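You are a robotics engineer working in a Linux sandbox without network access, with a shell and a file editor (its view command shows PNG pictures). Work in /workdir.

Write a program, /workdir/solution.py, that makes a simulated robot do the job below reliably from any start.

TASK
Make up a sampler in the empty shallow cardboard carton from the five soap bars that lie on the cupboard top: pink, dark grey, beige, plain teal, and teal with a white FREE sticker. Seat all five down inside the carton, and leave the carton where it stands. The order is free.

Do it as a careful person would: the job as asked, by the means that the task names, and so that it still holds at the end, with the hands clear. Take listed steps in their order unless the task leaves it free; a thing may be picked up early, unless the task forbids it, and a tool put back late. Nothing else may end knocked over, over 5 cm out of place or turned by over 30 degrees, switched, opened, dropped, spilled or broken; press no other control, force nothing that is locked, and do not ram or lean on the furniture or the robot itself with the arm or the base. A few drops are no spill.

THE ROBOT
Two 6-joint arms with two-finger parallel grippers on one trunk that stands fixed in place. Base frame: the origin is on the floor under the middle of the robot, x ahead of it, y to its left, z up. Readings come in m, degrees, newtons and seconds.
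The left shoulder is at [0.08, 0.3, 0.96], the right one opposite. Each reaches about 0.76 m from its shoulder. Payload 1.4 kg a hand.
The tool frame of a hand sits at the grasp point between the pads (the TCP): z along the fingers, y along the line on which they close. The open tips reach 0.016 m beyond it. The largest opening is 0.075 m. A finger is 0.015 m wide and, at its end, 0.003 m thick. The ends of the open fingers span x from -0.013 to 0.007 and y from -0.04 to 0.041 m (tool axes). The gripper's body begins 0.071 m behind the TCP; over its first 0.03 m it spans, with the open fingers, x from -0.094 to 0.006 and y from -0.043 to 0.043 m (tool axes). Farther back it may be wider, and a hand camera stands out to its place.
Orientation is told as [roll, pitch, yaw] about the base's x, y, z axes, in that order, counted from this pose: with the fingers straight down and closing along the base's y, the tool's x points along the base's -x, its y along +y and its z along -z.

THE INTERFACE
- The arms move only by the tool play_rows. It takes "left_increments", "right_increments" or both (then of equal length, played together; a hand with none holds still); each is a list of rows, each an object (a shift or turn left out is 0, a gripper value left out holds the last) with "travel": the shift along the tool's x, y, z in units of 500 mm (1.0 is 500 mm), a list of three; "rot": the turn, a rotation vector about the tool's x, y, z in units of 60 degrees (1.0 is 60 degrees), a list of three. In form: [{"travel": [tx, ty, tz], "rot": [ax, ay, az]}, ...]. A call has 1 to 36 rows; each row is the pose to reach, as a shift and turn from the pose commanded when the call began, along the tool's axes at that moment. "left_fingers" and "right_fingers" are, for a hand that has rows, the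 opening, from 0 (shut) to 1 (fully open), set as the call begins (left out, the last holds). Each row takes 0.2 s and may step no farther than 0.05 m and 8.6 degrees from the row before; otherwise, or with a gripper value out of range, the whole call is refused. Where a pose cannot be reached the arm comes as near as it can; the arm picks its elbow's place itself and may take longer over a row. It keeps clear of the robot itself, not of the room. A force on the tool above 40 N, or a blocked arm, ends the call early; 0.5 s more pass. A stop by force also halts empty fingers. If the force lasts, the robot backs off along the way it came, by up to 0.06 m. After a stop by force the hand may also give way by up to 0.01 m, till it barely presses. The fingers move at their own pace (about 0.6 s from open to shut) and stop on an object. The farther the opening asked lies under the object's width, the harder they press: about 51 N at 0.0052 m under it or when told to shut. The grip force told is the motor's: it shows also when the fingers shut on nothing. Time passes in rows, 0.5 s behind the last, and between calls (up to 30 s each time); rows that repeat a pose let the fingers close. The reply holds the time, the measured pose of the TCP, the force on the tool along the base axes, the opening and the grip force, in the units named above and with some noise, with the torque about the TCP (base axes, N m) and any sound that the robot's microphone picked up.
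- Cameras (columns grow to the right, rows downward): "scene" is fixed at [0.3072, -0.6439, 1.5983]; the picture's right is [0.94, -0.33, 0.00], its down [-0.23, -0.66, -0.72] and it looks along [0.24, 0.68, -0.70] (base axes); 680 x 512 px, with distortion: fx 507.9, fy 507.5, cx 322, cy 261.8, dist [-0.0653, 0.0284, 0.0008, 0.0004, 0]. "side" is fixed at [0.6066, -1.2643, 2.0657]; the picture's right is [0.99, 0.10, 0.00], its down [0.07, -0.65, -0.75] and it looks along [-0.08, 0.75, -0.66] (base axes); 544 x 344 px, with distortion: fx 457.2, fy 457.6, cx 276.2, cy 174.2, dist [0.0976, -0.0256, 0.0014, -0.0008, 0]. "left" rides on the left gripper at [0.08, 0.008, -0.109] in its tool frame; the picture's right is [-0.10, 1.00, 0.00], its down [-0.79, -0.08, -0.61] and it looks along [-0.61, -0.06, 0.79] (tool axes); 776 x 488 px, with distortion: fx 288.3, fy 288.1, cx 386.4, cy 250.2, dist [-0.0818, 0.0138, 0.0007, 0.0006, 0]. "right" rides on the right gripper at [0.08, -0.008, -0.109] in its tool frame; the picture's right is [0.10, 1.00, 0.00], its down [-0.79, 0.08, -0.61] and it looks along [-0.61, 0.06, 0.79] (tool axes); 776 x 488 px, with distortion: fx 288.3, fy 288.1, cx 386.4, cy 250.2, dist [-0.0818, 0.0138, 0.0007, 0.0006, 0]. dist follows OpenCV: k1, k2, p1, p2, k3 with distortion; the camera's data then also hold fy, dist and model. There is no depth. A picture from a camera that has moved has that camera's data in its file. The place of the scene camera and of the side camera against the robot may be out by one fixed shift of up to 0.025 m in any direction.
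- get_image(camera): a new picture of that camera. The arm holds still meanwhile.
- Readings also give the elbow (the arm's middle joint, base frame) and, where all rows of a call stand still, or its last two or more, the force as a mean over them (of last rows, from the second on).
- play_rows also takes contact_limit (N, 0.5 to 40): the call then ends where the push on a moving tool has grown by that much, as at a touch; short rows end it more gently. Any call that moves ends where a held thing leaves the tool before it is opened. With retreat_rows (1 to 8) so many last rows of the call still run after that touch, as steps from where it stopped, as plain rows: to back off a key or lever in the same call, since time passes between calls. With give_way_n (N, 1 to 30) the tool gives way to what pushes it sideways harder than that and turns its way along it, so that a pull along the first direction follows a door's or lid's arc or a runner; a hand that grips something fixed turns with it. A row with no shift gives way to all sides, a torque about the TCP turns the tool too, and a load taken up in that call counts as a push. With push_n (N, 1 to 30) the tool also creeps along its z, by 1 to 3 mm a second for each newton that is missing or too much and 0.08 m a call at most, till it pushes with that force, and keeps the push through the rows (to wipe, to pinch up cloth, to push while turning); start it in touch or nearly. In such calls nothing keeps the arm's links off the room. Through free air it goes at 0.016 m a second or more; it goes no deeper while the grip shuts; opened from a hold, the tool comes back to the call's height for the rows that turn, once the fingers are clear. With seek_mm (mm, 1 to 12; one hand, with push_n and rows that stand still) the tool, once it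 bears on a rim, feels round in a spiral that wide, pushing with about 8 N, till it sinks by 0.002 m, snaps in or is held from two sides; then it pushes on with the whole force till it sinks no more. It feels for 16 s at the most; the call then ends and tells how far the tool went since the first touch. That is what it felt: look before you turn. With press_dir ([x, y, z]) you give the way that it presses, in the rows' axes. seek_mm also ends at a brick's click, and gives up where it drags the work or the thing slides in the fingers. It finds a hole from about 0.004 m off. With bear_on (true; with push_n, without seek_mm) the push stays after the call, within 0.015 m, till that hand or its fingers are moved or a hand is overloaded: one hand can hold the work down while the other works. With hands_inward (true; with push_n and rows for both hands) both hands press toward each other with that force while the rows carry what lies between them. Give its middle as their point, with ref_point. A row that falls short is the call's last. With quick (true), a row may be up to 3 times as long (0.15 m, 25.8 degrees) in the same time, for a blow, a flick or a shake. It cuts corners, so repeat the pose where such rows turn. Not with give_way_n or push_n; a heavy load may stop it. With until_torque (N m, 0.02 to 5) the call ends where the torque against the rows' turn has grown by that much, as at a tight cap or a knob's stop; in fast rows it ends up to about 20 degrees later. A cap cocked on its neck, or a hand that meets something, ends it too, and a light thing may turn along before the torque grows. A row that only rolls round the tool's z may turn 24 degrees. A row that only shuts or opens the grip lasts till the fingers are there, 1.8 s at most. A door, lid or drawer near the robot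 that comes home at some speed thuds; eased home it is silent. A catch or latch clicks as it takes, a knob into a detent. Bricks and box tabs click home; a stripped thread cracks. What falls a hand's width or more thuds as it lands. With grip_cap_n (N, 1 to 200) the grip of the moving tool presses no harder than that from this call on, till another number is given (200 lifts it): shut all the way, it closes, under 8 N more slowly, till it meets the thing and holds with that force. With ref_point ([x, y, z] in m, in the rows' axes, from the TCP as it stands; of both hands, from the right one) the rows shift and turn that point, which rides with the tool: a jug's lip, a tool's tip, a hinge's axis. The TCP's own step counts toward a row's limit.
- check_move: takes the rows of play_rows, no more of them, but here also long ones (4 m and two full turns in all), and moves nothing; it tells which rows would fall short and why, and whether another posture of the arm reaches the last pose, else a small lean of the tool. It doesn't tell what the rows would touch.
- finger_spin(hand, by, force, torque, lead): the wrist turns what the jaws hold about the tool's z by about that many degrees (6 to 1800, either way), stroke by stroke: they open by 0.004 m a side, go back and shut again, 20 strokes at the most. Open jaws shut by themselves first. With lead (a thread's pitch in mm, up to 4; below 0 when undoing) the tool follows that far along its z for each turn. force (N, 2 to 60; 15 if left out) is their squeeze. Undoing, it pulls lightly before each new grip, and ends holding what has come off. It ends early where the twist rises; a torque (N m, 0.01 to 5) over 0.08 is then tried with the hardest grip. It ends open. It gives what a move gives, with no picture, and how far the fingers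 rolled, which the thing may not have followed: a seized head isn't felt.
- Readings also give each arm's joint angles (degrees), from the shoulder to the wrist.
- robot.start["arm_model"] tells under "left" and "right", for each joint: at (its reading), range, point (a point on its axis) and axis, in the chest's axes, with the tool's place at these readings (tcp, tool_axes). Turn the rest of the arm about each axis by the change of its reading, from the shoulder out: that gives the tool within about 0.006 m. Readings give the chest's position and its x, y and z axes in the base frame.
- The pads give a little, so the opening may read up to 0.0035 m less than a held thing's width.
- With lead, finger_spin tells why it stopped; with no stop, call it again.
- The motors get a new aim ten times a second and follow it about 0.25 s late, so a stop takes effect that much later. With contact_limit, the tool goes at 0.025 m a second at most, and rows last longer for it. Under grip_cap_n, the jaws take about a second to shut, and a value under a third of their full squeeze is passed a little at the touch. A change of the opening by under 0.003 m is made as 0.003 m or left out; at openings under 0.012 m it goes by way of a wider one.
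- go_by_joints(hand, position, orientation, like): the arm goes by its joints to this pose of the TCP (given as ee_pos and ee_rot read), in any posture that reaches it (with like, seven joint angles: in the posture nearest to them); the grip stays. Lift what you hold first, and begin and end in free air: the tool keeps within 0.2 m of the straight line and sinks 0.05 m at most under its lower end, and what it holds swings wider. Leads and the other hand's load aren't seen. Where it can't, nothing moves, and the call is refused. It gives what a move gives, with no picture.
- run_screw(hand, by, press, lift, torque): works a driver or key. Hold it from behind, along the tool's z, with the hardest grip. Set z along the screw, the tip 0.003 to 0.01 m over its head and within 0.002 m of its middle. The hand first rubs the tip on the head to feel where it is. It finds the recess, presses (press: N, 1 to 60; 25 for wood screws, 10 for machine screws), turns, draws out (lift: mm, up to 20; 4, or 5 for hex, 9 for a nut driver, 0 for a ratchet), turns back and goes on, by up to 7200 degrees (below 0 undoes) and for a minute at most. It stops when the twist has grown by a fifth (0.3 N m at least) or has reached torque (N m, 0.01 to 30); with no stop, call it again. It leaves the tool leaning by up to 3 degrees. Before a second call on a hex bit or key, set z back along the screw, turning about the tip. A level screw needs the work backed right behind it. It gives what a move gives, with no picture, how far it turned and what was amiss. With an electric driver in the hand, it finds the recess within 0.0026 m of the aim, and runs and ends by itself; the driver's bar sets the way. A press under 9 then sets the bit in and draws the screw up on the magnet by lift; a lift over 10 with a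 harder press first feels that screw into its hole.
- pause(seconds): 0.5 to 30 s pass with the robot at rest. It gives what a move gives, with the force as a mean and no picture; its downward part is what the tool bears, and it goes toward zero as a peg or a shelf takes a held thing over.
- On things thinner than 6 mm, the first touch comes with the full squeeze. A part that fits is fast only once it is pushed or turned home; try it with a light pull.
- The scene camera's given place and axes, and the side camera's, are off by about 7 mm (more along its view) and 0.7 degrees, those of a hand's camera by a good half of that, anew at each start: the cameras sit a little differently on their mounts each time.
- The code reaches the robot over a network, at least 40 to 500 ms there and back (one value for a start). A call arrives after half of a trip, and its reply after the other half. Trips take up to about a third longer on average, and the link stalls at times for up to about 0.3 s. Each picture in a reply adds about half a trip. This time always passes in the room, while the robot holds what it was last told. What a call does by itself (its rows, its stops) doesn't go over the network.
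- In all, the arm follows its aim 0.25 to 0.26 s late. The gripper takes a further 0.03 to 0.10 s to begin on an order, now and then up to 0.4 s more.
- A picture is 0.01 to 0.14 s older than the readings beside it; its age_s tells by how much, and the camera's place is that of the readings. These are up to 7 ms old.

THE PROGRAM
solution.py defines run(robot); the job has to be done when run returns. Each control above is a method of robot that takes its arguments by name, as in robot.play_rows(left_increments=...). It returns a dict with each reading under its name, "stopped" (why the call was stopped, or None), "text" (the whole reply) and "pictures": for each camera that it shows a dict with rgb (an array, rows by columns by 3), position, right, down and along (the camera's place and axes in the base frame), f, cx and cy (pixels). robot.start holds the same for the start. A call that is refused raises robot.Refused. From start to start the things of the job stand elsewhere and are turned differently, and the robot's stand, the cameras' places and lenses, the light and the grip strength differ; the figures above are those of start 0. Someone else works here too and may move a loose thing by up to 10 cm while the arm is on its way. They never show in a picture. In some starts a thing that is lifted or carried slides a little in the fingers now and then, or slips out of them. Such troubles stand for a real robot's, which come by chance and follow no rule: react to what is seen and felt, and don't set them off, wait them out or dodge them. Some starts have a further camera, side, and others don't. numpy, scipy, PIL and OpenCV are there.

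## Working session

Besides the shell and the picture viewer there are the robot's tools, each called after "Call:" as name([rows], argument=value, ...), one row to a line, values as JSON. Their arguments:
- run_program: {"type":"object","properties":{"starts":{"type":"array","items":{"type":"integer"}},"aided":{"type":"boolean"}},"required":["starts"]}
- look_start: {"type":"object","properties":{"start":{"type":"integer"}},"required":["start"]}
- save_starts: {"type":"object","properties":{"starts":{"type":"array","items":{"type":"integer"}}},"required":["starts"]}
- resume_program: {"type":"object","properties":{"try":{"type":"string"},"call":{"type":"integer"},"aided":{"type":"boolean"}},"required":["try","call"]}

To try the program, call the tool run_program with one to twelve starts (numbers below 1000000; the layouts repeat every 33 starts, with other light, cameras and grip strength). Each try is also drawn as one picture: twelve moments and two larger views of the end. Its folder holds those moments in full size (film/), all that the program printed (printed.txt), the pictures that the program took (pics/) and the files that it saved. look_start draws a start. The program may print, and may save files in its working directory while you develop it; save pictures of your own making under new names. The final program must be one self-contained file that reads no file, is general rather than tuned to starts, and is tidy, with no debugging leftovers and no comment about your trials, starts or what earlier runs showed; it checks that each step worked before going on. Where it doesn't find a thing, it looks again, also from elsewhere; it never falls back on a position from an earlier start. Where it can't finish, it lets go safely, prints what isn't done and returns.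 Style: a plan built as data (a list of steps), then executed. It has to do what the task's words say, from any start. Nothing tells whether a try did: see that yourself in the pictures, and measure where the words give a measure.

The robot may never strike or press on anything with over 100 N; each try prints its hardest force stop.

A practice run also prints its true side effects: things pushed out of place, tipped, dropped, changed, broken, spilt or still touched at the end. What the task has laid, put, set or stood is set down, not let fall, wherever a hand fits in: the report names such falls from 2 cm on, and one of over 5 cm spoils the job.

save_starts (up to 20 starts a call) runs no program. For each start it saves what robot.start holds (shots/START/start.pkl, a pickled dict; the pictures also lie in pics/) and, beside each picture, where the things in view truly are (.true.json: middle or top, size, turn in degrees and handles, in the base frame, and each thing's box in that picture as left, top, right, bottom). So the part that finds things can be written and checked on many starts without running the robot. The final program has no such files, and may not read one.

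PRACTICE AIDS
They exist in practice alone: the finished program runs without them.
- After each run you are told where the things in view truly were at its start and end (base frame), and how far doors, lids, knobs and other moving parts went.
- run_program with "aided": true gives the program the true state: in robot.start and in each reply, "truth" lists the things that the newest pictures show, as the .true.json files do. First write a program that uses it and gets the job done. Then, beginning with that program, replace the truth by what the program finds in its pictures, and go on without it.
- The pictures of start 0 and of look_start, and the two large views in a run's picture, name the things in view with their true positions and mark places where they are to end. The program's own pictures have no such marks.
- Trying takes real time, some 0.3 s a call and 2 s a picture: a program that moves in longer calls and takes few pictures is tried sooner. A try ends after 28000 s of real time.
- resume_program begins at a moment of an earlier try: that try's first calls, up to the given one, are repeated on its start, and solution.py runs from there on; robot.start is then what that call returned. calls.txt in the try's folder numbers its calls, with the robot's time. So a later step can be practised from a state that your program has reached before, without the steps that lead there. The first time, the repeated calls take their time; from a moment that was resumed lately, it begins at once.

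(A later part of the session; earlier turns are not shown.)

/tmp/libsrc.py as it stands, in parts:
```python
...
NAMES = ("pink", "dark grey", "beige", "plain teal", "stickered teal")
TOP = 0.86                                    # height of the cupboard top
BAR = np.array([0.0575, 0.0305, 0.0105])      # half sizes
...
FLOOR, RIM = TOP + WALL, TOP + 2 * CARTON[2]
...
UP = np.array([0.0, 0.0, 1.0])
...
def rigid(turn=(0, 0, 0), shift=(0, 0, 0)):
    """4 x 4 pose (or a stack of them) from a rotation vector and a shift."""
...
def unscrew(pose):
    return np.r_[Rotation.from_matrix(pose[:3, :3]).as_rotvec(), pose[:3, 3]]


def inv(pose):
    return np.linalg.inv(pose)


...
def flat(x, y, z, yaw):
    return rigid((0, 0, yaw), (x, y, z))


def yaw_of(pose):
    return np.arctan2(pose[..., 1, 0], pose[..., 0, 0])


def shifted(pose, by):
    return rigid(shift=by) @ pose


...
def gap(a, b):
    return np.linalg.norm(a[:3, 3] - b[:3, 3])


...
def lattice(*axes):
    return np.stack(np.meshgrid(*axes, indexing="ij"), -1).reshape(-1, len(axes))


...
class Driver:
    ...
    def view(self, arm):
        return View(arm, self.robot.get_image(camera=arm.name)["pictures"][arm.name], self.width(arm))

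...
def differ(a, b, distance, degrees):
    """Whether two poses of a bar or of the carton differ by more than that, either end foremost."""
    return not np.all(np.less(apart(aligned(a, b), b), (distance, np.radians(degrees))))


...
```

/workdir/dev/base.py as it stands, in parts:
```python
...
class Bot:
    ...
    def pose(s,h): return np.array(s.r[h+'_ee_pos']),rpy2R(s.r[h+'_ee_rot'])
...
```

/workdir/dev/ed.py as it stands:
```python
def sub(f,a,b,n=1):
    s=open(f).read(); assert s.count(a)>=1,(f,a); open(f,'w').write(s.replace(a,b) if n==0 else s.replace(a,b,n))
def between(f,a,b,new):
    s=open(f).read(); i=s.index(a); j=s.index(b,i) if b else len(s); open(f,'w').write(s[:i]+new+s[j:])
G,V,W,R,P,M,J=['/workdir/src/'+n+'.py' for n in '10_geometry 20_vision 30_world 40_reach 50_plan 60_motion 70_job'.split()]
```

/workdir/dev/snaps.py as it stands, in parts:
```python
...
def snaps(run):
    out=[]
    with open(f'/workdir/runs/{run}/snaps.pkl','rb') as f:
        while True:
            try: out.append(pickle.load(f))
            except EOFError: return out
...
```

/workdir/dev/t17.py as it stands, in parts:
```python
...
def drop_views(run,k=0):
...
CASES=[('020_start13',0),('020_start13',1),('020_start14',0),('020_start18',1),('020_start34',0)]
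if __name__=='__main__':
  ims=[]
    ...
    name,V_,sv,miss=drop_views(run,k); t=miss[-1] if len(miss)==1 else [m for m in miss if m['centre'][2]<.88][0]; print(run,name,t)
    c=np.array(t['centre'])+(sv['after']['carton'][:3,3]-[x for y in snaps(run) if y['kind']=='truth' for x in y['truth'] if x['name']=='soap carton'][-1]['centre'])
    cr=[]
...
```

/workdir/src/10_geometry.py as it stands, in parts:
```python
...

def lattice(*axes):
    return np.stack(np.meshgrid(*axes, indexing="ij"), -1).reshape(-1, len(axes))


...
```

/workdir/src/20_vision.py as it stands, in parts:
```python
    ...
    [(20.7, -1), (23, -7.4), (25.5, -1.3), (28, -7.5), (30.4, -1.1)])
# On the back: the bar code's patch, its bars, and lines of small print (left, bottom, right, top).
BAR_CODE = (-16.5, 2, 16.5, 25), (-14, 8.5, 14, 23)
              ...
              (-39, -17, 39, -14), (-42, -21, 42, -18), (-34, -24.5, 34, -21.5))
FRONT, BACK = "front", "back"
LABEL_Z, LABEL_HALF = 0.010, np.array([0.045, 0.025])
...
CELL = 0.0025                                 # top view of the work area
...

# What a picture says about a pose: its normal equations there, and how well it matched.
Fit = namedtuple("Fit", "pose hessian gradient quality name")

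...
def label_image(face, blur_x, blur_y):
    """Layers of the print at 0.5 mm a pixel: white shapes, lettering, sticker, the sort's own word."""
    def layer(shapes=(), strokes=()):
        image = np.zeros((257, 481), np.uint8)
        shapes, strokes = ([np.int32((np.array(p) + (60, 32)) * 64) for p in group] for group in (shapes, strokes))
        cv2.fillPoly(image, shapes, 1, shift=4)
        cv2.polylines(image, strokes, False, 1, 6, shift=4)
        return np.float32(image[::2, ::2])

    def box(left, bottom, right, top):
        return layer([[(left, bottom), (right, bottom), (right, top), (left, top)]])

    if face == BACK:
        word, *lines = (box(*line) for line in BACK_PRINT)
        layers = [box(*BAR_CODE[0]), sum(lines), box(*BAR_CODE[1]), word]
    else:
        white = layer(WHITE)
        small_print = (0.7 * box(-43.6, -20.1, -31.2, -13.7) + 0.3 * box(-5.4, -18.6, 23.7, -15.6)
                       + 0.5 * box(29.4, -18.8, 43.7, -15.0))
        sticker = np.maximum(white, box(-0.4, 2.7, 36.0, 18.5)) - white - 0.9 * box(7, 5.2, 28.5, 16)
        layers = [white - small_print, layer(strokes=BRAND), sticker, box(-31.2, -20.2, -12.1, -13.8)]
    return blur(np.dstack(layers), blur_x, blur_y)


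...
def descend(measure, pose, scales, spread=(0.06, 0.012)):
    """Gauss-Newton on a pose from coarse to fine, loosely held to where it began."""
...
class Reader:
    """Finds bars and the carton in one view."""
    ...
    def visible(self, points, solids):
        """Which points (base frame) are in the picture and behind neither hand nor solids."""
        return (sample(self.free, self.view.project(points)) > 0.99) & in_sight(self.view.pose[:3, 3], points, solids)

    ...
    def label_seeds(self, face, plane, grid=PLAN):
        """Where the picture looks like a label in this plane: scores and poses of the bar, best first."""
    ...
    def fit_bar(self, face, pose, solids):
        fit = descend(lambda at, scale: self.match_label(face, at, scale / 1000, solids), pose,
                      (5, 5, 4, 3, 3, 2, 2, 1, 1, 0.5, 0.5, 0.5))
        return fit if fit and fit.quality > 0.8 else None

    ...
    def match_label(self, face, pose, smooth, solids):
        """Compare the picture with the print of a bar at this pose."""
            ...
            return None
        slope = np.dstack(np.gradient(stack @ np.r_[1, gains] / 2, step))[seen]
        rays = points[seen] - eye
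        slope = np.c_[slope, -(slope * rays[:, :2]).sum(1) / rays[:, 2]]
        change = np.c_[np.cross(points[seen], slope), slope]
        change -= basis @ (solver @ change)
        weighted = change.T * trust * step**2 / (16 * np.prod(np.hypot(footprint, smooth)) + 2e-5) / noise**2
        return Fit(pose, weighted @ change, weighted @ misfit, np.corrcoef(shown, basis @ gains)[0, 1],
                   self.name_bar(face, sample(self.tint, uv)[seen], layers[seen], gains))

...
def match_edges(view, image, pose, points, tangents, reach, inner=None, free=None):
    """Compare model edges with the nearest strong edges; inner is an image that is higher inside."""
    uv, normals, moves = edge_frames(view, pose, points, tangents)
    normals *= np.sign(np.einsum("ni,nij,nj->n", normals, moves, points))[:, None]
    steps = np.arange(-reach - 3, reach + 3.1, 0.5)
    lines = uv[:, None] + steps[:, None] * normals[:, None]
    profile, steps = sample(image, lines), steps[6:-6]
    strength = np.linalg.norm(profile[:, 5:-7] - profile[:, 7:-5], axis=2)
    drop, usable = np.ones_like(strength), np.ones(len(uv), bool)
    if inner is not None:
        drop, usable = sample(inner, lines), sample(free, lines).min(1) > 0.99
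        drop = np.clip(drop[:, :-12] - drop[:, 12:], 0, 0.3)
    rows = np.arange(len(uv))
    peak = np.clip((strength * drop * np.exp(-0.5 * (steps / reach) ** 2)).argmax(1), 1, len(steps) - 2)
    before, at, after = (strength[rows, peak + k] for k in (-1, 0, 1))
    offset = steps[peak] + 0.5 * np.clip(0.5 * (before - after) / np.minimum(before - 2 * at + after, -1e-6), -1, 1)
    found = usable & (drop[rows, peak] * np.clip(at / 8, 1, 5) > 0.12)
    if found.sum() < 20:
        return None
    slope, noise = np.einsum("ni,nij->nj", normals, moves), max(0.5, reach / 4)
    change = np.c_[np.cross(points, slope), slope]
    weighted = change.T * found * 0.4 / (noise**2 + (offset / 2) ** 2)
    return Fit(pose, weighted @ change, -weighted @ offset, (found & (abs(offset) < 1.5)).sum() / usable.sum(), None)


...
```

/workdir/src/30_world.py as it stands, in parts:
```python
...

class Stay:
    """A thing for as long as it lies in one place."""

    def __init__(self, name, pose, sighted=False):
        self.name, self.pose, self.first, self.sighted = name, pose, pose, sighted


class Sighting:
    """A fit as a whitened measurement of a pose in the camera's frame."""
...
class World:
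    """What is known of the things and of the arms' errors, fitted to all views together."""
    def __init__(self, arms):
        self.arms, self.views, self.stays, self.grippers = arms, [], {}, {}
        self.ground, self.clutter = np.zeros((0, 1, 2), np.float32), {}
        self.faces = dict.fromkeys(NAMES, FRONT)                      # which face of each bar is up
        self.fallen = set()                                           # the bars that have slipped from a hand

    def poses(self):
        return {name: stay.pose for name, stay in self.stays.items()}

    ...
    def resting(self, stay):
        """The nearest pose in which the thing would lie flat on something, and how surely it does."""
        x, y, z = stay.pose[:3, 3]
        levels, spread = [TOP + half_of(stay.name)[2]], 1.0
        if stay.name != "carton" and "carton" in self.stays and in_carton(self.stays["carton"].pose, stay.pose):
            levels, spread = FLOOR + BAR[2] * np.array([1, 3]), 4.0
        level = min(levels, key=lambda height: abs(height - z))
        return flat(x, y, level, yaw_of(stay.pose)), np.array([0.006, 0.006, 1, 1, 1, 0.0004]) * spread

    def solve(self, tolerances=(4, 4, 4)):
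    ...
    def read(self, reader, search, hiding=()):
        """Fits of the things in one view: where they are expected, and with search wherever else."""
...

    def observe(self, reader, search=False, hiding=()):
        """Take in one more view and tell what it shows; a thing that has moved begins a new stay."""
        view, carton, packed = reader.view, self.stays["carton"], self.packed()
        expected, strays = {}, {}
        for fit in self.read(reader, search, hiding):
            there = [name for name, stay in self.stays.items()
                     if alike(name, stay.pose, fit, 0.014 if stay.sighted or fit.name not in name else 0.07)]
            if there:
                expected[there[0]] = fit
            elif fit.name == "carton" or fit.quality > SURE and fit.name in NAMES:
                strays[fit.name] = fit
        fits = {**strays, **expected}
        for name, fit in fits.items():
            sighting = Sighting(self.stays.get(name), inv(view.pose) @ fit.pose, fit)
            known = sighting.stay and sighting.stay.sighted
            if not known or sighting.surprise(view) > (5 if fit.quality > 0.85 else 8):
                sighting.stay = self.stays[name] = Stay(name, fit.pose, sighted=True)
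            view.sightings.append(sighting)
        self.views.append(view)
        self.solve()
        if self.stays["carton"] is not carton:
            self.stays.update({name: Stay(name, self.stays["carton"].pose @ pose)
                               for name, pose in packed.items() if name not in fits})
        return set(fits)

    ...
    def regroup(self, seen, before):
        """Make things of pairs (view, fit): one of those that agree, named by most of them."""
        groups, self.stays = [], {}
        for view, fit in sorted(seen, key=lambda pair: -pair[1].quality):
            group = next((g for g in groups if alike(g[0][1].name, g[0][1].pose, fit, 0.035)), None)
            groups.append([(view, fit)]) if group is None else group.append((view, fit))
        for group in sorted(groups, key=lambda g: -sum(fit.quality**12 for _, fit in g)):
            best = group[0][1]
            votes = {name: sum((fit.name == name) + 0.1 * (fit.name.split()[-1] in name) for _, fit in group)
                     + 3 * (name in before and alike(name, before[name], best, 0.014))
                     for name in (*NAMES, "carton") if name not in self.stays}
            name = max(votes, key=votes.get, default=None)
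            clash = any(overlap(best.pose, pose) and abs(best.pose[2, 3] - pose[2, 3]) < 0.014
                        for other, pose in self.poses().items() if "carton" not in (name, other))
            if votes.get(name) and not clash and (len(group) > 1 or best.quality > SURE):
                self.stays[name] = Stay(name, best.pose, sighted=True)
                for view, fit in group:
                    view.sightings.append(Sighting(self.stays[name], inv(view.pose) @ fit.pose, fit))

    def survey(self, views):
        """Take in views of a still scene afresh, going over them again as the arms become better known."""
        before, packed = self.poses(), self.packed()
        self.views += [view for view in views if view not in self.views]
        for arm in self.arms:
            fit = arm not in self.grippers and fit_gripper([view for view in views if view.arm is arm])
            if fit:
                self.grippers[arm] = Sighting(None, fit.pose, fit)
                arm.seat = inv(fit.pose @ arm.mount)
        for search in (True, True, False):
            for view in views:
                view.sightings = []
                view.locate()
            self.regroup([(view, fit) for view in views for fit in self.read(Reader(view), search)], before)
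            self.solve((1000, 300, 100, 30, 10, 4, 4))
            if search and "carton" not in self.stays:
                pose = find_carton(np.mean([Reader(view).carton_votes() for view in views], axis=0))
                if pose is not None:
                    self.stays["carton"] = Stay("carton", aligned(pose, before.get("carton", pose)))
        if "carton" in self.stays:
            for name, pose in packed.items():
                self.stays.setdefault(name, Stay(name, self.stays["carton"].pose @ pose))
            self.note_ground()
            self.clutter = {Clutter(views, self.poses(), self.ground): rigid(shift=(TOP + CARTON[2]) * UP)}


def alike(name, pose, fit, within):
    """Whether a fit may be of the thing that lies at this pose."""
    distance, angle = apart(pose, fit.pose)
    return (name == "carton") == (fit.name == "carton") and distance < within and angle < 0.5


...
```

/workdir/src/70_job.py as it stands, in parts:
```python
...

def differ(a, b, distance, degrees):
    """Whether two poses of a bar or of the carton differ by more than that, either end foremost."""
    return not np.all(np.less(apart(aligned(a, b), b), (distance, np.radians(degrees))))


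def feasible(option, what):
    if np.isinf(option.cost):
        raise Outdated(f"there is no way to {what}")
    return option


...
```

View /workdir/view/a.png

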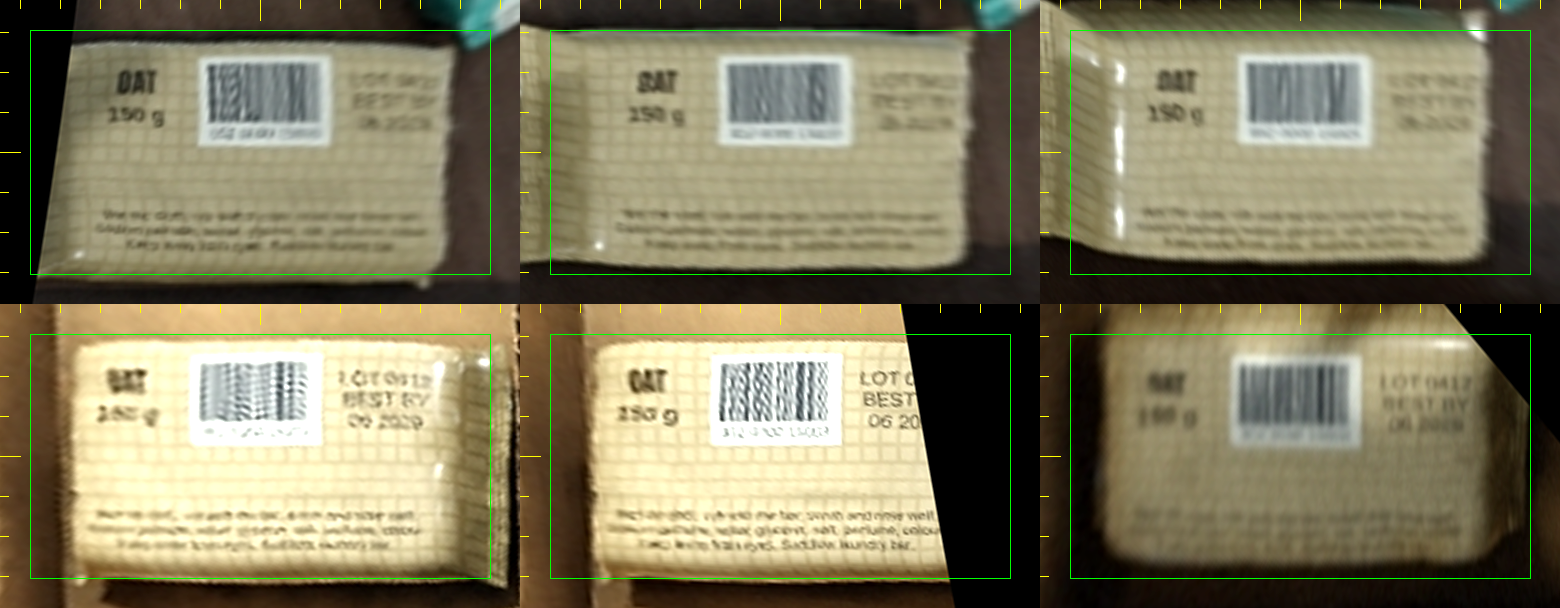

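```bash
cd /workdir/dev; cat > e2.py <<'E'
from ed import *
sub(V,'''        word, *lines = (box(*line) for line in BACK_PRINT)
        layers = [box(*BAR_CODE[0]), sum(lines), box(*BAR_CODE[1]), word]''','''        patch, stripes, word, weight, *lines = (box(*part) for part in BACK_PRINT)
        layers = [patch - 0.7 * stripes, sum(lines), stripes, word + 0.5 * weight]''')
between(V,"# On the back:","FRONT, BACK","""# On its back (left, bottom, right, top): the bar code's patch and stripes, then lines of text.
BACK_PRINT = ((-16.5, 2.3, 16.5, 25.2), (-14.3, 8.5, 14, 23), (-37.5, 15, -28, 21), (-40, 7.5, -25.5, 12),
              (21, 17.3, 43, 21), (21, 12, 43, 15.7), (23, 6.7, 41, 10.2),
              (-39, -16.6, 39, -14), (-42, -20.4, 42, -17.8), (-34, -24.2, 34, -21.6))
""")
sub(V,'''# What a picture says about a pose: its normal equations there, and how well it matched.
Fit = namedtuple("Fit", "pose hessian gradient quality name")''','''# What a picture says about a pose: its normal equations there, how well it matched, and with what.
Fit = namedtuple("Fit", "pose hessian gradient quality name face", defaults=(None, None))''')
sub(V,'layers[seen], gains))','layers[seen], gains), face)')
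sub(V,'/ usable.sum(), None)','/ usable.sum())')
sub(W,'''        self.fallen = set()                                           # the bars that have slipped from a hand
''','''        self.fallen = {}                                              # bars that got away from a hand, and where
''')
sub(W,'''

class Stay:''','''
# Planes in which a fallen bar's label may lie, about the place where it fell, and the grid laid in them.
FALLS = [rigid(heading * UP) @ rigid((tilt, 0, 0)) @ rigid(shift=offset * UP)
         for tilt, sides, layers in zip(np.radians([0, 25, 50, 85]), (1, 8, 10, 12), (2, 3, 5, 5))
         for heading in np.arange(sides) * 2 * np.pi / sides for offset in (np.arange(layers) - layers / 2 + 0.5) * 0.035]
FALL_GRID = lattice(*[np.arange(-50, 51) * CELL] * 2).reshape(101, 101, 2)


class Stay:''')
sub(W,'''            levels, spread = FLOOR + BAR[2] * np.array([1, 3]), 4.0
''','''            levels, spread = FLOOR + BAR[2] * np.array([1, 3]), 4.0
        if stay.name in self.fallen and stay.first[2, 2] < 0.99:
            spread = 200.0
''')
sub(W,'''                sighting.stay = self.stays[name] = Stay(name, fit.pose, sighted=True)
''','''                sighting.stay = self.begin(name, fit)
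''')
sub(W,'''                self.stays[name] = Stay(name, best.pose, sighted=True)
''','''                self.begin(name, best)
''')
sub(W,'''    def observe(self''','''    def begin(self, name, fit):
        """A new stay of a thing, where a fit shows it."""
        self.stays[name], self.faces[name] = Stay(name, fit.pose, sighted=True), fit.face
        return self.stays[name]

    def observe(self''')
sub(W,'''    def survey(self, views):''','''    def hunt(self, views, name):
        """The best fit of a fallen bar, whichever face it shows and however it leans; None if there is none."""
        def possible(pose):
            return (TOP + 0.003 < pose[2, 3] < RIM + 0.03 and pose[2, 2] > -0.3
                    and all(gap(pose, other) > 0.017 for known, other in self.poses().items() if known != "carton"))

        planes, solids = shifted(np.array(FALLS), (*self.fallen[name][:2], TOP + 0.037)), self.solids(but=NAMES)
        fits = []
        for reader in map(Reader, views):
            for face in (FRONT, BACK):
                seeds = [seed for plane in planes for seed in reader.label_seeds(face, plane, FALL_GRID)]
                seeds = [pose for _, pose in sorted(seeds, key=lambda seed: -seed[0]) if possible(pose)]
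                fits += filter(None, [reader.fit_bar(face, seed, solids) for seed in seeds[:8]])
        return max([fit for fit in fits if fit.name in name and possible(fit.pose)],
                   key=lambda fit: fit.quality, default=None)

    def survey(self, views):''')
E
python3 e2.py; cat > t20.py <<'E'
from t17 import *
def setup(run,k,seed=0):
    name,V_,sv,miss=drop_views(run,k); t=miss[-1] if len(miss)==1 else [m for m in miss if m['centre'][2]<.88][0]
    ct=[x for y in snaps(run) if y['kind']=='truth' for x in y['truth'] if x['name']=='soap carton'][-1]
    c=np.array(t['centre'])+(sv['after']['carton'][:3,3]-ct['centre'])*(1,1,0)
    w=World(list({id(v.arm):v.arm for v in V_}.values())); w.stays={n:Stay(n,p,True) for n,p in sv['after'].items() if n!=name}
    w.fallen[name]=c+np.random.default_rng(seed).normal(0,.03,3)
    return w,name,V_,c,t
if __name__=='__main__':
  for run,k in [CASES[int(i)] for i in sys.argv[1:]]:
    w,name,V_,c,t=setup(run,k); o=Reader.fit_bar; out=[]
    def spy(s,face,pose,solids):
        f=o(s,face,pose,solids)
        if f: out.append('  v%d %s q%.2f %s off %s tilt %.0f yaw %.0f'%(V_.index(s.view),face,f.quality,f.name,((f.pose[:3,3]-c)*1000).round(),np.degrees(np.arccos(f.pose[2,2])),np.degrees(yaw_of(f.pose))))
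        return f
    Reader.fit_bar=spy; t0=time.time(); f=w.hunt(V_,name); Reader.fit_bar=o
    print(run,k,name,t['centre'],'%.0fs'%(time.time()-t0),f and (f.face,f.quality,(f.pose[:3,3]-c)*1000)); print('\n'.join(list(dict.fromkeys(out))[:22]))
E
export OMP_NUM_THREADS=1 OPENBLAS_NUM_THREADS=1; (python3 t20.py 0 1 2 > /tmp/a.txt 2>&1 &  python3 t20.py 3 4 > /tmp/b.txt 2>&1; wait); cat /tmp/a.txt /tmp/b.txt
```

```text
020_start13 0 dark grey [0.544, -0.015, 0.913] 176s ('front', np.float64(0.9600725371123815), array([ 0.74, -0.87, -1.23]))
  v0 front q0.89 stickered teal off [ 95.  23. -21.] tilt 2 yaw -106
  v0 front q0.94 dark grey off [ 2. -3. -3.] tilt 24 yaw 67
  v0 front q0.94 dark grey off [-0.  0. -0.] tilt 24 yaw 67
  v1 front q0.91 stickered teal off [ 80.  34. -15.] tilt 3 yaw -108
  v3 front q0.93 stickered teal off [113.  12. -30.] tilt 2 yaw -107
  v3 front q0.85 stickered teal off [117.   8. -34.] tilt 21 yaw -143
  v4 front q0.83 plain teal off [ 80.  16. -13.] tilt 4 yaw -112
  v4 front q0.94 dark grey off [-0.  0. -0.] tilt 24 yaw 67
  v5 front q0.95 stickered teal off [109.   9. -29.] tilt 2 yaw -108
  v5 front q0.96 dark grey off [ 1. -1. -1.] tilt 24 yaw 67
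  v5 front q0.88 stickered teal off [110.  13. -29.] tilt 20 yaw -143
  v6 front q0.89 stickered teal off [ 88. -27. -17.] tilt 5 yaw -113
  v7 back q0.80 dark grey off [ 78.  37. -44.] tilt 48 yaw 15
  v8 back q0.84 beige off [ 68.  19. -21.] tilt 51 yaw 80
  v10 front q0.93 stickered teal off [108.  -5. -30.] tilt 3 yaw -113
  v11 front q0.95 stickered teal off [104. -10. -25.] tilt 4 yaw -112
  v11 front q0.82 plain teal off [ 80. -42. -14.] tilt 6 yaw -111
  v11 front q0.83 beige off [ 74. -45. -24.] tilt 85 yaw 59
  v11 back q0.85 teal off [119. -36. -39.] tilt 28 yaw 8
  v12 front q0.94 dark grey off [ 3. -3. -3.] tilt 24 yaw 66
  v12 front q0.94 dark grey off [-0.  0. -0.] tilt 24 yaw 67
  v12 front q0.89 dark grey off [ 17. -19. -14.] tilt 26 yaw 66
020_start13 1 beige [0.638, 0.138, 0.87] 176s ('back', np.float64(0.916013438168899), array([ 1.91, -2.44, -1.55]))
  v0 front q0.91 plain teal off [46. 77. 26.] tilt 3 yaw -76
  v0 front q0.89 stickered teal off [  -3. -126.   25.] tilt 4 yaw -103
  v0 front q0.85 stickered teal off [  12. -132.   16.] tilt 21 yaw -153
  v0 back q0.89 beige off [ 50. -33.  -3.] tilt 24 yaw 77
  v0 back q0.82 beige off [ 12. -17.  21.] tilt 24 yaw 58
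  v0 back q0.82 beige off [ 43. -35.   1.] tilt 25 yaw 58
  v0 back q0.84 beige off [ 42. -29.   8.] tilt 49 yaw 74
  v1 front q0.92 stickered teal off [ -13. -119.   28.] tilt 3 yaw -109
  v3 front q0.85 plain teal off [  16. -136.   15.] tilt 21 yaw -143
  v3 back q0.92 beige off [ 2. -2. -2.] tilt 0 yaw -22
  v4 back q0.91 beige off [ 2. -1. -1.] tilt 1 yaw -22
  v5 front q0.84 plain teal off [67. 72. 15.] tilt 20 yaw -108
  v5 front q0.97 plain teal off [82. 68.  6.] tilt 1 yaw -77
  v5 front q0.88 stickered teal off [  14. -138.   16.] tilt 21 yaw -144
  v5 back q0.90 beige off [-1. -1.  1.] tilt 0 yaw -22
  v8 back q0.89 beige off [-23. -93.  15.] tilt 85 yaw -154
  v9 front q0.83 plain teal off [59. 24.  1.] tilt 49 yaw -173
  v9 front q0.82 plain teal off [ 31. -28.  23.] tilt 49 yaw -172
  v10 front q0.85 plain teal off [39. 22. 27.] tilt 4 yaw -83
  v11 front q0.89 plain teal off [44. 18. 30.] tilt 3 yaw -81
  v12 front q0.93 plain teal off [60. 71. 18.] tilt 2 yaw -76
  v13 back q0.91 beige off [ 2. -3. -1.] tilt 0 yaw -22
020_start14 0 dark grey [0.538, -0.144, 0.89] 152s ('front', np.float64(0.8826819148063069), array([ 6.04,  8.17, -5.83]))
  v2 back q0.80 beige off [-88.  81.  -3.] tilt 26 yaw -43
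  v4 back q0.88 beige off [14. 82. -9.] tilt 19 yaw 75
  v5 front q0.93 pink off [-34.  80.  -9.] tilt 2 yaw -2
  v5 front q0.83 plain teal off [-84. -17.  10.] tilt 4 yaw -160
  v5 front q0.87 beige off [-37.  33. -15.] tilt 29 yaw 148
  v6 front q0.85 plain teal off [-71. -68. -19.] tilt 17 yaw -157
  v6 front q0.95 stickered teal off [-70. -65. -18.] tilt 10 yaw -154
  v6 front q0.87 plain teal off [-77. -73. -10.] tilt 16 yaw -156
  v7 front q0.96 stickered teal off [-72. -69. -17.] tilt 5 yaw -154
  v7 front q0.85 plain teal off [-70. -68. -20.] tilt 17 yaw -157
  v7 front q0.93 stickered teal off [-71. -65. -15.] tilt 14 yaw -154
  v8 front q0.83 plain teal off [-68. -68. -17.] tilt 19 yaw -169
  v8 front q0.88 dark grey off [ 6.  8. -6.] tilt 88 yaw -25
  v9 back q0.82 beige off [ -0. 105. -19.] tilt 3 yaw 179
  v10 front q0.89 pink off [-34.  76. -19.] tilt 19 yaw 1
  v10 front q0.88 plain teal off [-56. -73. -18.] tilt 80 yaw -130
  v10 front q0.85 pink off [-35.  68.  -9.] tilt 16 yaw -0
  v10 front q0.93 stickered teal off [-76. -59.  -8.] tilt 11 yaw -161
  v11 front q0.88 pink off [-23.  78.  -7.] tilt 80 yaw -41
  v11 front q0.90 teal off [-55. -63. -16.] tilt 72 yaw -139
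  v11 front q0.96 pink off [-32.  71. -12.] tilt 2 yaw 0
  v11 front q0.86 pink off [-52.  49.  22.] tilt 17 yaw 7
020_start18 1 beige [0.523, 0.049, 0.874] 170s ('back', np.float64(0.8503378578006281), array([ -0.83, -64.5 ,  42.  ]))
  v0 front q0.89 plain teal off [101.  91.  48.] tilt 57 yaw -44
  v2 front q0.83 beige off [-43.  77.  -5.] tilt 53 yaw -111
  v3 back q0.83 beige off [25. 53. 43.] tilt 94 yaw -114
  v5 front q0.84 beige off [-8. 40. 14.] tilt 85 yaw 50
  v6 back q0.85 beige off [ -1. -65.  42.] tilt 25 yaw 104
  v6 back q0.81 beige off [  5. -58.  40.] tilt 24 yaw 104
  v11 front q0.88 plain teal off [122.  32.  18.] tilt 2 yaw -50
  v11 back q0.80 beige off [ -1. -57.  52.] tilt 23 yaw 104
  v12 back q0.81 beige off [ 11. -10. -10.] tilt 1 yaw 176
  v21 back q0.83 beige off [-13. -47.  62.] tilt 23 yaw 101
020_start34 0 plain teal [0.605, 0.217, 0.902] 165s ('front', np.float64(0.9866929832645905), array([-0.24,  3.44,  0.5 ]))
  v0 front q0.98 plain teal off [ 1.  0. -1.] tilt 46 yaw -66
  v0 front q0.98 plain teal off [ 4. -1. -3.] tilt 46 yaw -66
  v0 front q0.96 plain teal off [13.  8. -2.] tilt 76 yaw -58
  v0 front q0.96 plain teal off [-14.   3.  10.] tilt 34 yaw -55
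  v0 front q0.81 plain teal off [ 48.  -7. -31.] tilt 50 yaw -63
  v0 front q0.92 beige off [  17. -113.  -17.] tilt 3 yaw -67
  v0 front q0.85 plain teal off [ 41.   1. -27.] tilt 60 yaw -53
  v0 front q0.94 plain teal off [24.  3. -7.] tilt 81 yaw -71
  v2 front q0.97 plain teal off [7. 4. 3.] tilt 77 yaw -82
  v2 front q0.98 plain teal off [ 4. -2. -4.] tilt 47 yaw -67
  v2 front q0.98 plain teal off [ 8. -4. -6.] tilt 49 yaw -68
  v2 front q0.98 plain teal off [-10.   7.   5.] tilt 42 yaw -64
  v2 front q0.97 plain teal off [12. -1. -1.] tilt 76 yaw -85
  v2 front q0.96 plain teal off [0. 9. 8.] tilt 79 yaw -84
  v2 front q0.97 plain teal off [ 18.  -5. -10.] tilt 55 yaw -66
  v2 back q0.81 beige off [ -31. -101.   -2.] tilt 23 yaw -76
  v2 back q0.80 beige off [  -4. -132.  -20.] tilt 50 yaw -101
  v3 front q0.98 plain teal off [-1.  1.  1.] tilt 45 yaw -66
  v3 front q0.89 plain teal off [ 18.   7. -12.] tilt 57 yaw -52
  v3 front q0.98 plain teal off [ 2.  0. -2.] tilt 42 yaw -63
  v3 front q0.90 plain teal off [ 20.  -0. -20.] tilt 41 yaw -60
  v3 front q0.90 plain teal off [ 21.  -0. -22.] tilt 40 yaw -61
```

```bash
cd /workdir/dev; python3 - <<'E'
from ed import *
sub(V,'layers = [patch - 0.7 * stripes, sum(lines), stripes, word + 0.5 * weight]','layers = [patch - 0.8 * stripes, sum(lines), patch, word + 0.5 * weight]')
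E
cat > t21.py <<'E'
from t20 import *
for run,k in (CASES[1],CASES[3]):
    w,name,V_,c,t=setup(run,k); pose=flat(*c,np.radians(t['yaw'])); print(run,t['yaw'])
    for i,v in enumerate(V_):
        r=Reader(v); f=descend(lambda at,scale:r.match_label(BACK,at,scale/1000,w.solids()),pose,(5, 5, 4, 3, 3, 2, 2, 1, 1, 0.5, 0.5, 0.5))
        sd=[(round(float(s),2)) for s,p in r.label_seeds(BACK,rigid(shift=(0,0,.884))) if gap(p,pose)<.012]
        if f: print(i,'q%.2f'%f.quality,f.name,unscrew(inv(pose)@f.pose)*([57.3]*3+[1000]*3),'dist %.2f'%gap(v.pose,pose),sd)
E
python3 t21.py
```

```text
020_start13 -21.0
0 q0.91 beige [ 0.97  0.49 -0.79 -3.53 -0.7   2.78] dist 0.45 [0.61]
1 q0.92 beige [ 0.22  0.06 -0.76  2.45 -1.37 -1.42] dist 0.42 [0.62]
2 q0.91 beige [ 0.65 -0.15 -1.15  2.34 -2.   -1.08] dist 0.41 [0.55]
3 q0.92 beige [-0.37  0.06 -0.65  2.58 -1.58 -1.49] dist 0.30 [0.64]
4 q0.91 beige [ 0.26  0.23 -0.38  0.68 -1.3  -0.01] dist 0.33 [0.64]
5 q0.90 beige [-0.05  0.5  -0.79 -0.34 -1.32  0.89] dist 0.39 [0.65]
13 q0.91 beige [-0.39 -0.14 -0.83  2.26 -1.96 -1.06] dist 0.37 [0.62]
14 q0.90 beige [-0.71 -0.16 -0.81  3.48 -2.9  -2.04] dist 0.30 [0.58]
15 q0.89 beige [-0.31  0.34 -0.4   0.33 -1.44  0.59] dist 0.27 [0.66]
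16 q0.91 beige [ 0.61  0.11 -0.4   1.45 -0.93 -0.64] dist 0.36 [0.68]
20 q0.74 beige [-6.01  1.03 -0.79  2.21  7.99 -4.29] dist 0.37 [0.64]
21 q0.91 beige [-3.04 -0.4  -1.52  2.64  2.26 -1.9 ] dist 0.43 [0.67]
020_start18 175.0
0 q0.82 beige [ 0.11 -0.3  -0.33 -3.27  2.07 -1.87] dist 0.42 [0.63]
1 q0.83 beige [ 1.54 -1.   -0.78 -0.61  0.02  0.69] dist 0.39 [0.56]
4 q0.85 beige [ 0.55 -1.11 -0.52 -2.56  0.83 -1.6 ] dist 0.25 [0.63]
5 q0.83 beige [ 0.55 -0.37 -0.26 -5.56  3.82 -5.25] dist 0.35 [0.59]
6 q0.83 beige [ 1.47  0.04 -0.46 -3.37 -4.45 -3.18] dist 0.48 [0.54]
11 q0.86 beige [ 0.35 -0.78  0.44 -3.87 -5.13 -4.34] dist 0.40 [0.62]
12 q0.83 beige [-0.22 -0.09  0.05 -7.36  4.71 -5.54] dist 0.43 [0.73]
15 q0.81 beige [ 1.1  -0.75 -0.48 -3.7   2.91 -4.91] dist 0.23 []
16 q0.84 beige [ 0.68 -0.42 -0.36 -4.35  1.6  -3.82] dist 0.27 [0.6]
17 q0.84 beige [ 1.2  -0.27 -0.29 -3.97 -4.23 -3.47] dist 0.48 [0.56]
20 q0.84 beige [ 2.98 -0.75 -0.54 -2.3  -3.34 -3.42] dist 0.28 [0.62]
21 q0.86 beige [ 1.98 -0.41 -0.76 -3.7  -2.59 -3.74] dist 0.32 [0.59]
```

```bash
cd /workdir/dev; cat > e3.py <<'E'
from ed import *
sub(V,'return fit if fit and fit.quality > 0.8 else None','return fit if fit and fit.quality > (0.8 if face == FRONT else 0.75) else None')
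between(W,'    def hunt(self','    def survey(self','''    def hunt(self, views, name):
        """Seek a fallen bar, whichever face it shows and however it leans; gives the fit that most views bear out."""
        def possible(pose, view):
            taken = [s.stay.pose[:3, 3] for s in view.sightings if s.stay.name != "carton"]
            rays = np.array([pose[:3, 3], *taken]) - view.pose[:3, 3]
            rays /= np.linalg.norm(rays, axis=1, keepdims=True)
            return (TOP + 0.003 < pose[2, 3] < RIM + 0.03 and (rays[1:] @ rays[0] < 0.997).all()
                    and all(gap(pose, other) > 0.017 for known, other in self.poses().items() if known != "carton"))

        def support(fit):
            others = filter(None, (reader.fit_bar(fit.face, fit.pose, solids) for reader in readers))
            return sum(other.quality**8 for other in others if not differ(other.pose, fit.pose, 0.012, 12))

        point, solids, fits = np.r_[self.fallen[name][:2], TOP + 0.037], self.solids(), []
        readers = map(Reader, sorted(views, key=lambda view: np.linalg.norm(view.pose[:3, 3] - point)))
        readers = [reader for reader in readers if reader.visible(point[None, None], []).all()][:12]
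        for reader, face in itertools.product(readers, (FRONT, BACK)):
            seeds = [seed for plane in FALLS for seed in reader.label_seeds(face, shifted(plane, point), FALL_GRID)]
            seeds = [pose for _, pose in sorted(seeds, key=lambda seed: -seed[0]) if possible(pose, reader.view)]
            fits += [fit for fit in (reader.fit_bar(face, seed, solids) for seed in seeds[:8])
                     if fit and fit.name in name and possible(fit.pose, reader.view)]
        ranked = [(support(fit), fit) for fit in sorted(fits, key=lambda fit: -fit.quality)[:30]]
        total, best = max(ranked, key=lambda pair: pair[0], default=(0, None))
        return best if total > 0.6 else None

''')
s=open(J).read(); i=s.index('def differ('); j=s.index('def feasible'); d=s[i:j]; open(J,'w').write(s[:i]+s[j:])
sub(G,'def lattice(',d+'def lattice(')
E
python3 e3.py; cat > t22.py <<'E'
from t20 import *
import builtins
for run,k in [CASES[int(i)] for i in sys.argv[1:]]:
    w,name,V_,c,t=setup(run,k)
    for v in V_: v.sightings=[Sighting(st,np.eye(4),f) for f in w.read(Reader(v),False) for n,st in w.stays.items() if alike(n,st.pose,f,.014)]
    def max(*a,**k):
        if a and isinstance(a[0],list) and a[0] and isinstance(a[0][0],tuple):
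            for s,f in sorted(a[0],key=lambda x:-x[0])[:30:2]: print('  %.2f %s q%.2f %s off %s tilt %.0f yaw %.0f'%(s,f.face,f.quality,f.name,((f.pose[:3,3]-c)*1000).round(),np.degrees(np.arccos(f.pose[2,2])),np.degrees(yaw_of(f.pose))))
        return builtins.max(*a,**k)
    World.hunt.__globals__['max']=max
    t0=time.time(); f=w.hunt(V_,name); print(run,k,name,t['centre'],'%.0fs'%(time.time()-t0),f and (f.face,f.quality,(f.pose[:3,3]-c)*1000))
E
export OMP_NUM_THREADS=1 OPENBLAS_NUM_THREADS=1; (python3 t22.py 0 1 2 > /tmp/a.txt 2>&1 &  python3 t22.py 3 4 > /tmp/b.txt 2>&1; wait); cat /tmp/a.txt /tmp/b.txt
```

```text
  5.20 front q0.96 dark grey off [-1.  2.  1.] tilt 24 yaw 67
  5.19 front q0.95 dark grey off [-0.  0. -1.] tilt 24 yaw 67
  5.19 front q0.95 dark grey off [-1.  1. -0.] tilt 24 yaw 67
  5.18 front q0.94 dark grey off [-0.  0. -0.] tilt 24 yaw 67
  5.18 front q0.96 dark grey off [ 1. -1. -1.] tilt 24 yaw 67
  4.35 front q0.94 dark grey off [ 2. -3. -3.] tilt 24 yaw 67
  0.00 front q0.82 dark grey off [ 15.  -9. -16.] tilt 18 yaw 75
  0.00 front q0.81 dark grey off [ 0.  5. -1.] tilt 12 yaw 82
020_start13 0 dark grey [0.544, -0.015, 0.913] 114s ('front', np.float64(0.9615000131305518), array([-1.44,  1.61,  0.95]))
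  4.68 back q0.90 beige off [-1. -1.  1.] tilt 0 yaw -22
  4.67 back q0.91 beige off [ 0. -1. -0.] tilt 0 yaw -21
  4.66 back q0.92 beige off [ 2. -2. -2.] tilt 0 yaw -22
  0.21 back q0.83 beige off [-47. -78.  33.] tilt 5 yaw 73
  0.00 back q0.81 beige off [-25.  60.  73.] tilt 53 yaw -52
  0.00 back q0.78 beige off [-4. 90. 61.] tilt 52 yaw -25
020_start13 1 beige [0.638, 0.138, 0.87] 103s ('back', np.float64(0.9003627453937793), array([-0.59, -1.16,  0.73]))
  0.49 front q0.89 dark grey off [ 10.  14. -10.] tilt 87 yaw -26
020_start14 0 dark grey [0.538, -0.144, 0.89] 99s None
  1.51 back q0.86 beige off [ 3.  3. -3.] tilt 2 yaw 177
  0.75 back q0.81 beige off [ 11. -10. -10.] tilt 1 yaw 176
  0.00 back q0.79 beige off [ -7. -59.  48.] tilt 24 yaw 104
020_start18 1 beige [0.523, 0.049, 0.874] 105s ('back', np.float64(0.8581928053815581), array([ 3.08,  2.51, -2.74]))
  8.31 front q0.98 plain teal off [ 2.  0. -3.] tilt 40 yaw -61
  8.29 front q0.98 plain teal off [-1.  0. -0.] tilt 45 yaw -65
  8.29 front q0.98 plain teal off [-1.  1.  1.] tilt 45 yaw -66
  8.28 front q0.98 plain teal off [ 1.  0. -1.] tilt 46 yaw -66
  8.28 front q0.98 plain teal off [ 2.  0. -2.] tilt 42 yaw -63
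  7.65 front q0.99 plain teal off [ 1.  3. -1.] tilt 42 yaw -65
  7.00 front q0.97 plain teal off [ 6.  0. -5.] tilt 40 yaw -58
  7.00 front q0.98 plain teal off [-4.  3.  2.] tilt 39 yaw -62
  6.98 front q0.98 plain teal off [ 4. -1. -3.] tilt 46 yaw -66
  6.10 front q0.99 plain teal off [-1.  4.  0.] tilt 40 yaw -64
  3.48 front q0.98 plain teal off [ 9. -1. -7.] tilt 45 yaw -64
  2.65 front q0.98 plain teal off [-10.   7.   5.] tilt 42 yaw -64
  1.56 front q0.97 plain teal off [ 9.  2. -4.] tilt 55 yaw -65
  0.85 front q0.98 plain teal off [ 6.  2. -2.] tilt 51 yaw -66
  0.81 front q0.97 plain teal off [ 18.  -5. -10.] tilt 55 yaw -66
020_start34 0 plain teal [0.605, 0.217, 0.902] 124s ('front', np.float64(0.9798085829051904), array([ 2.37,  0.35, -2.87]))
```

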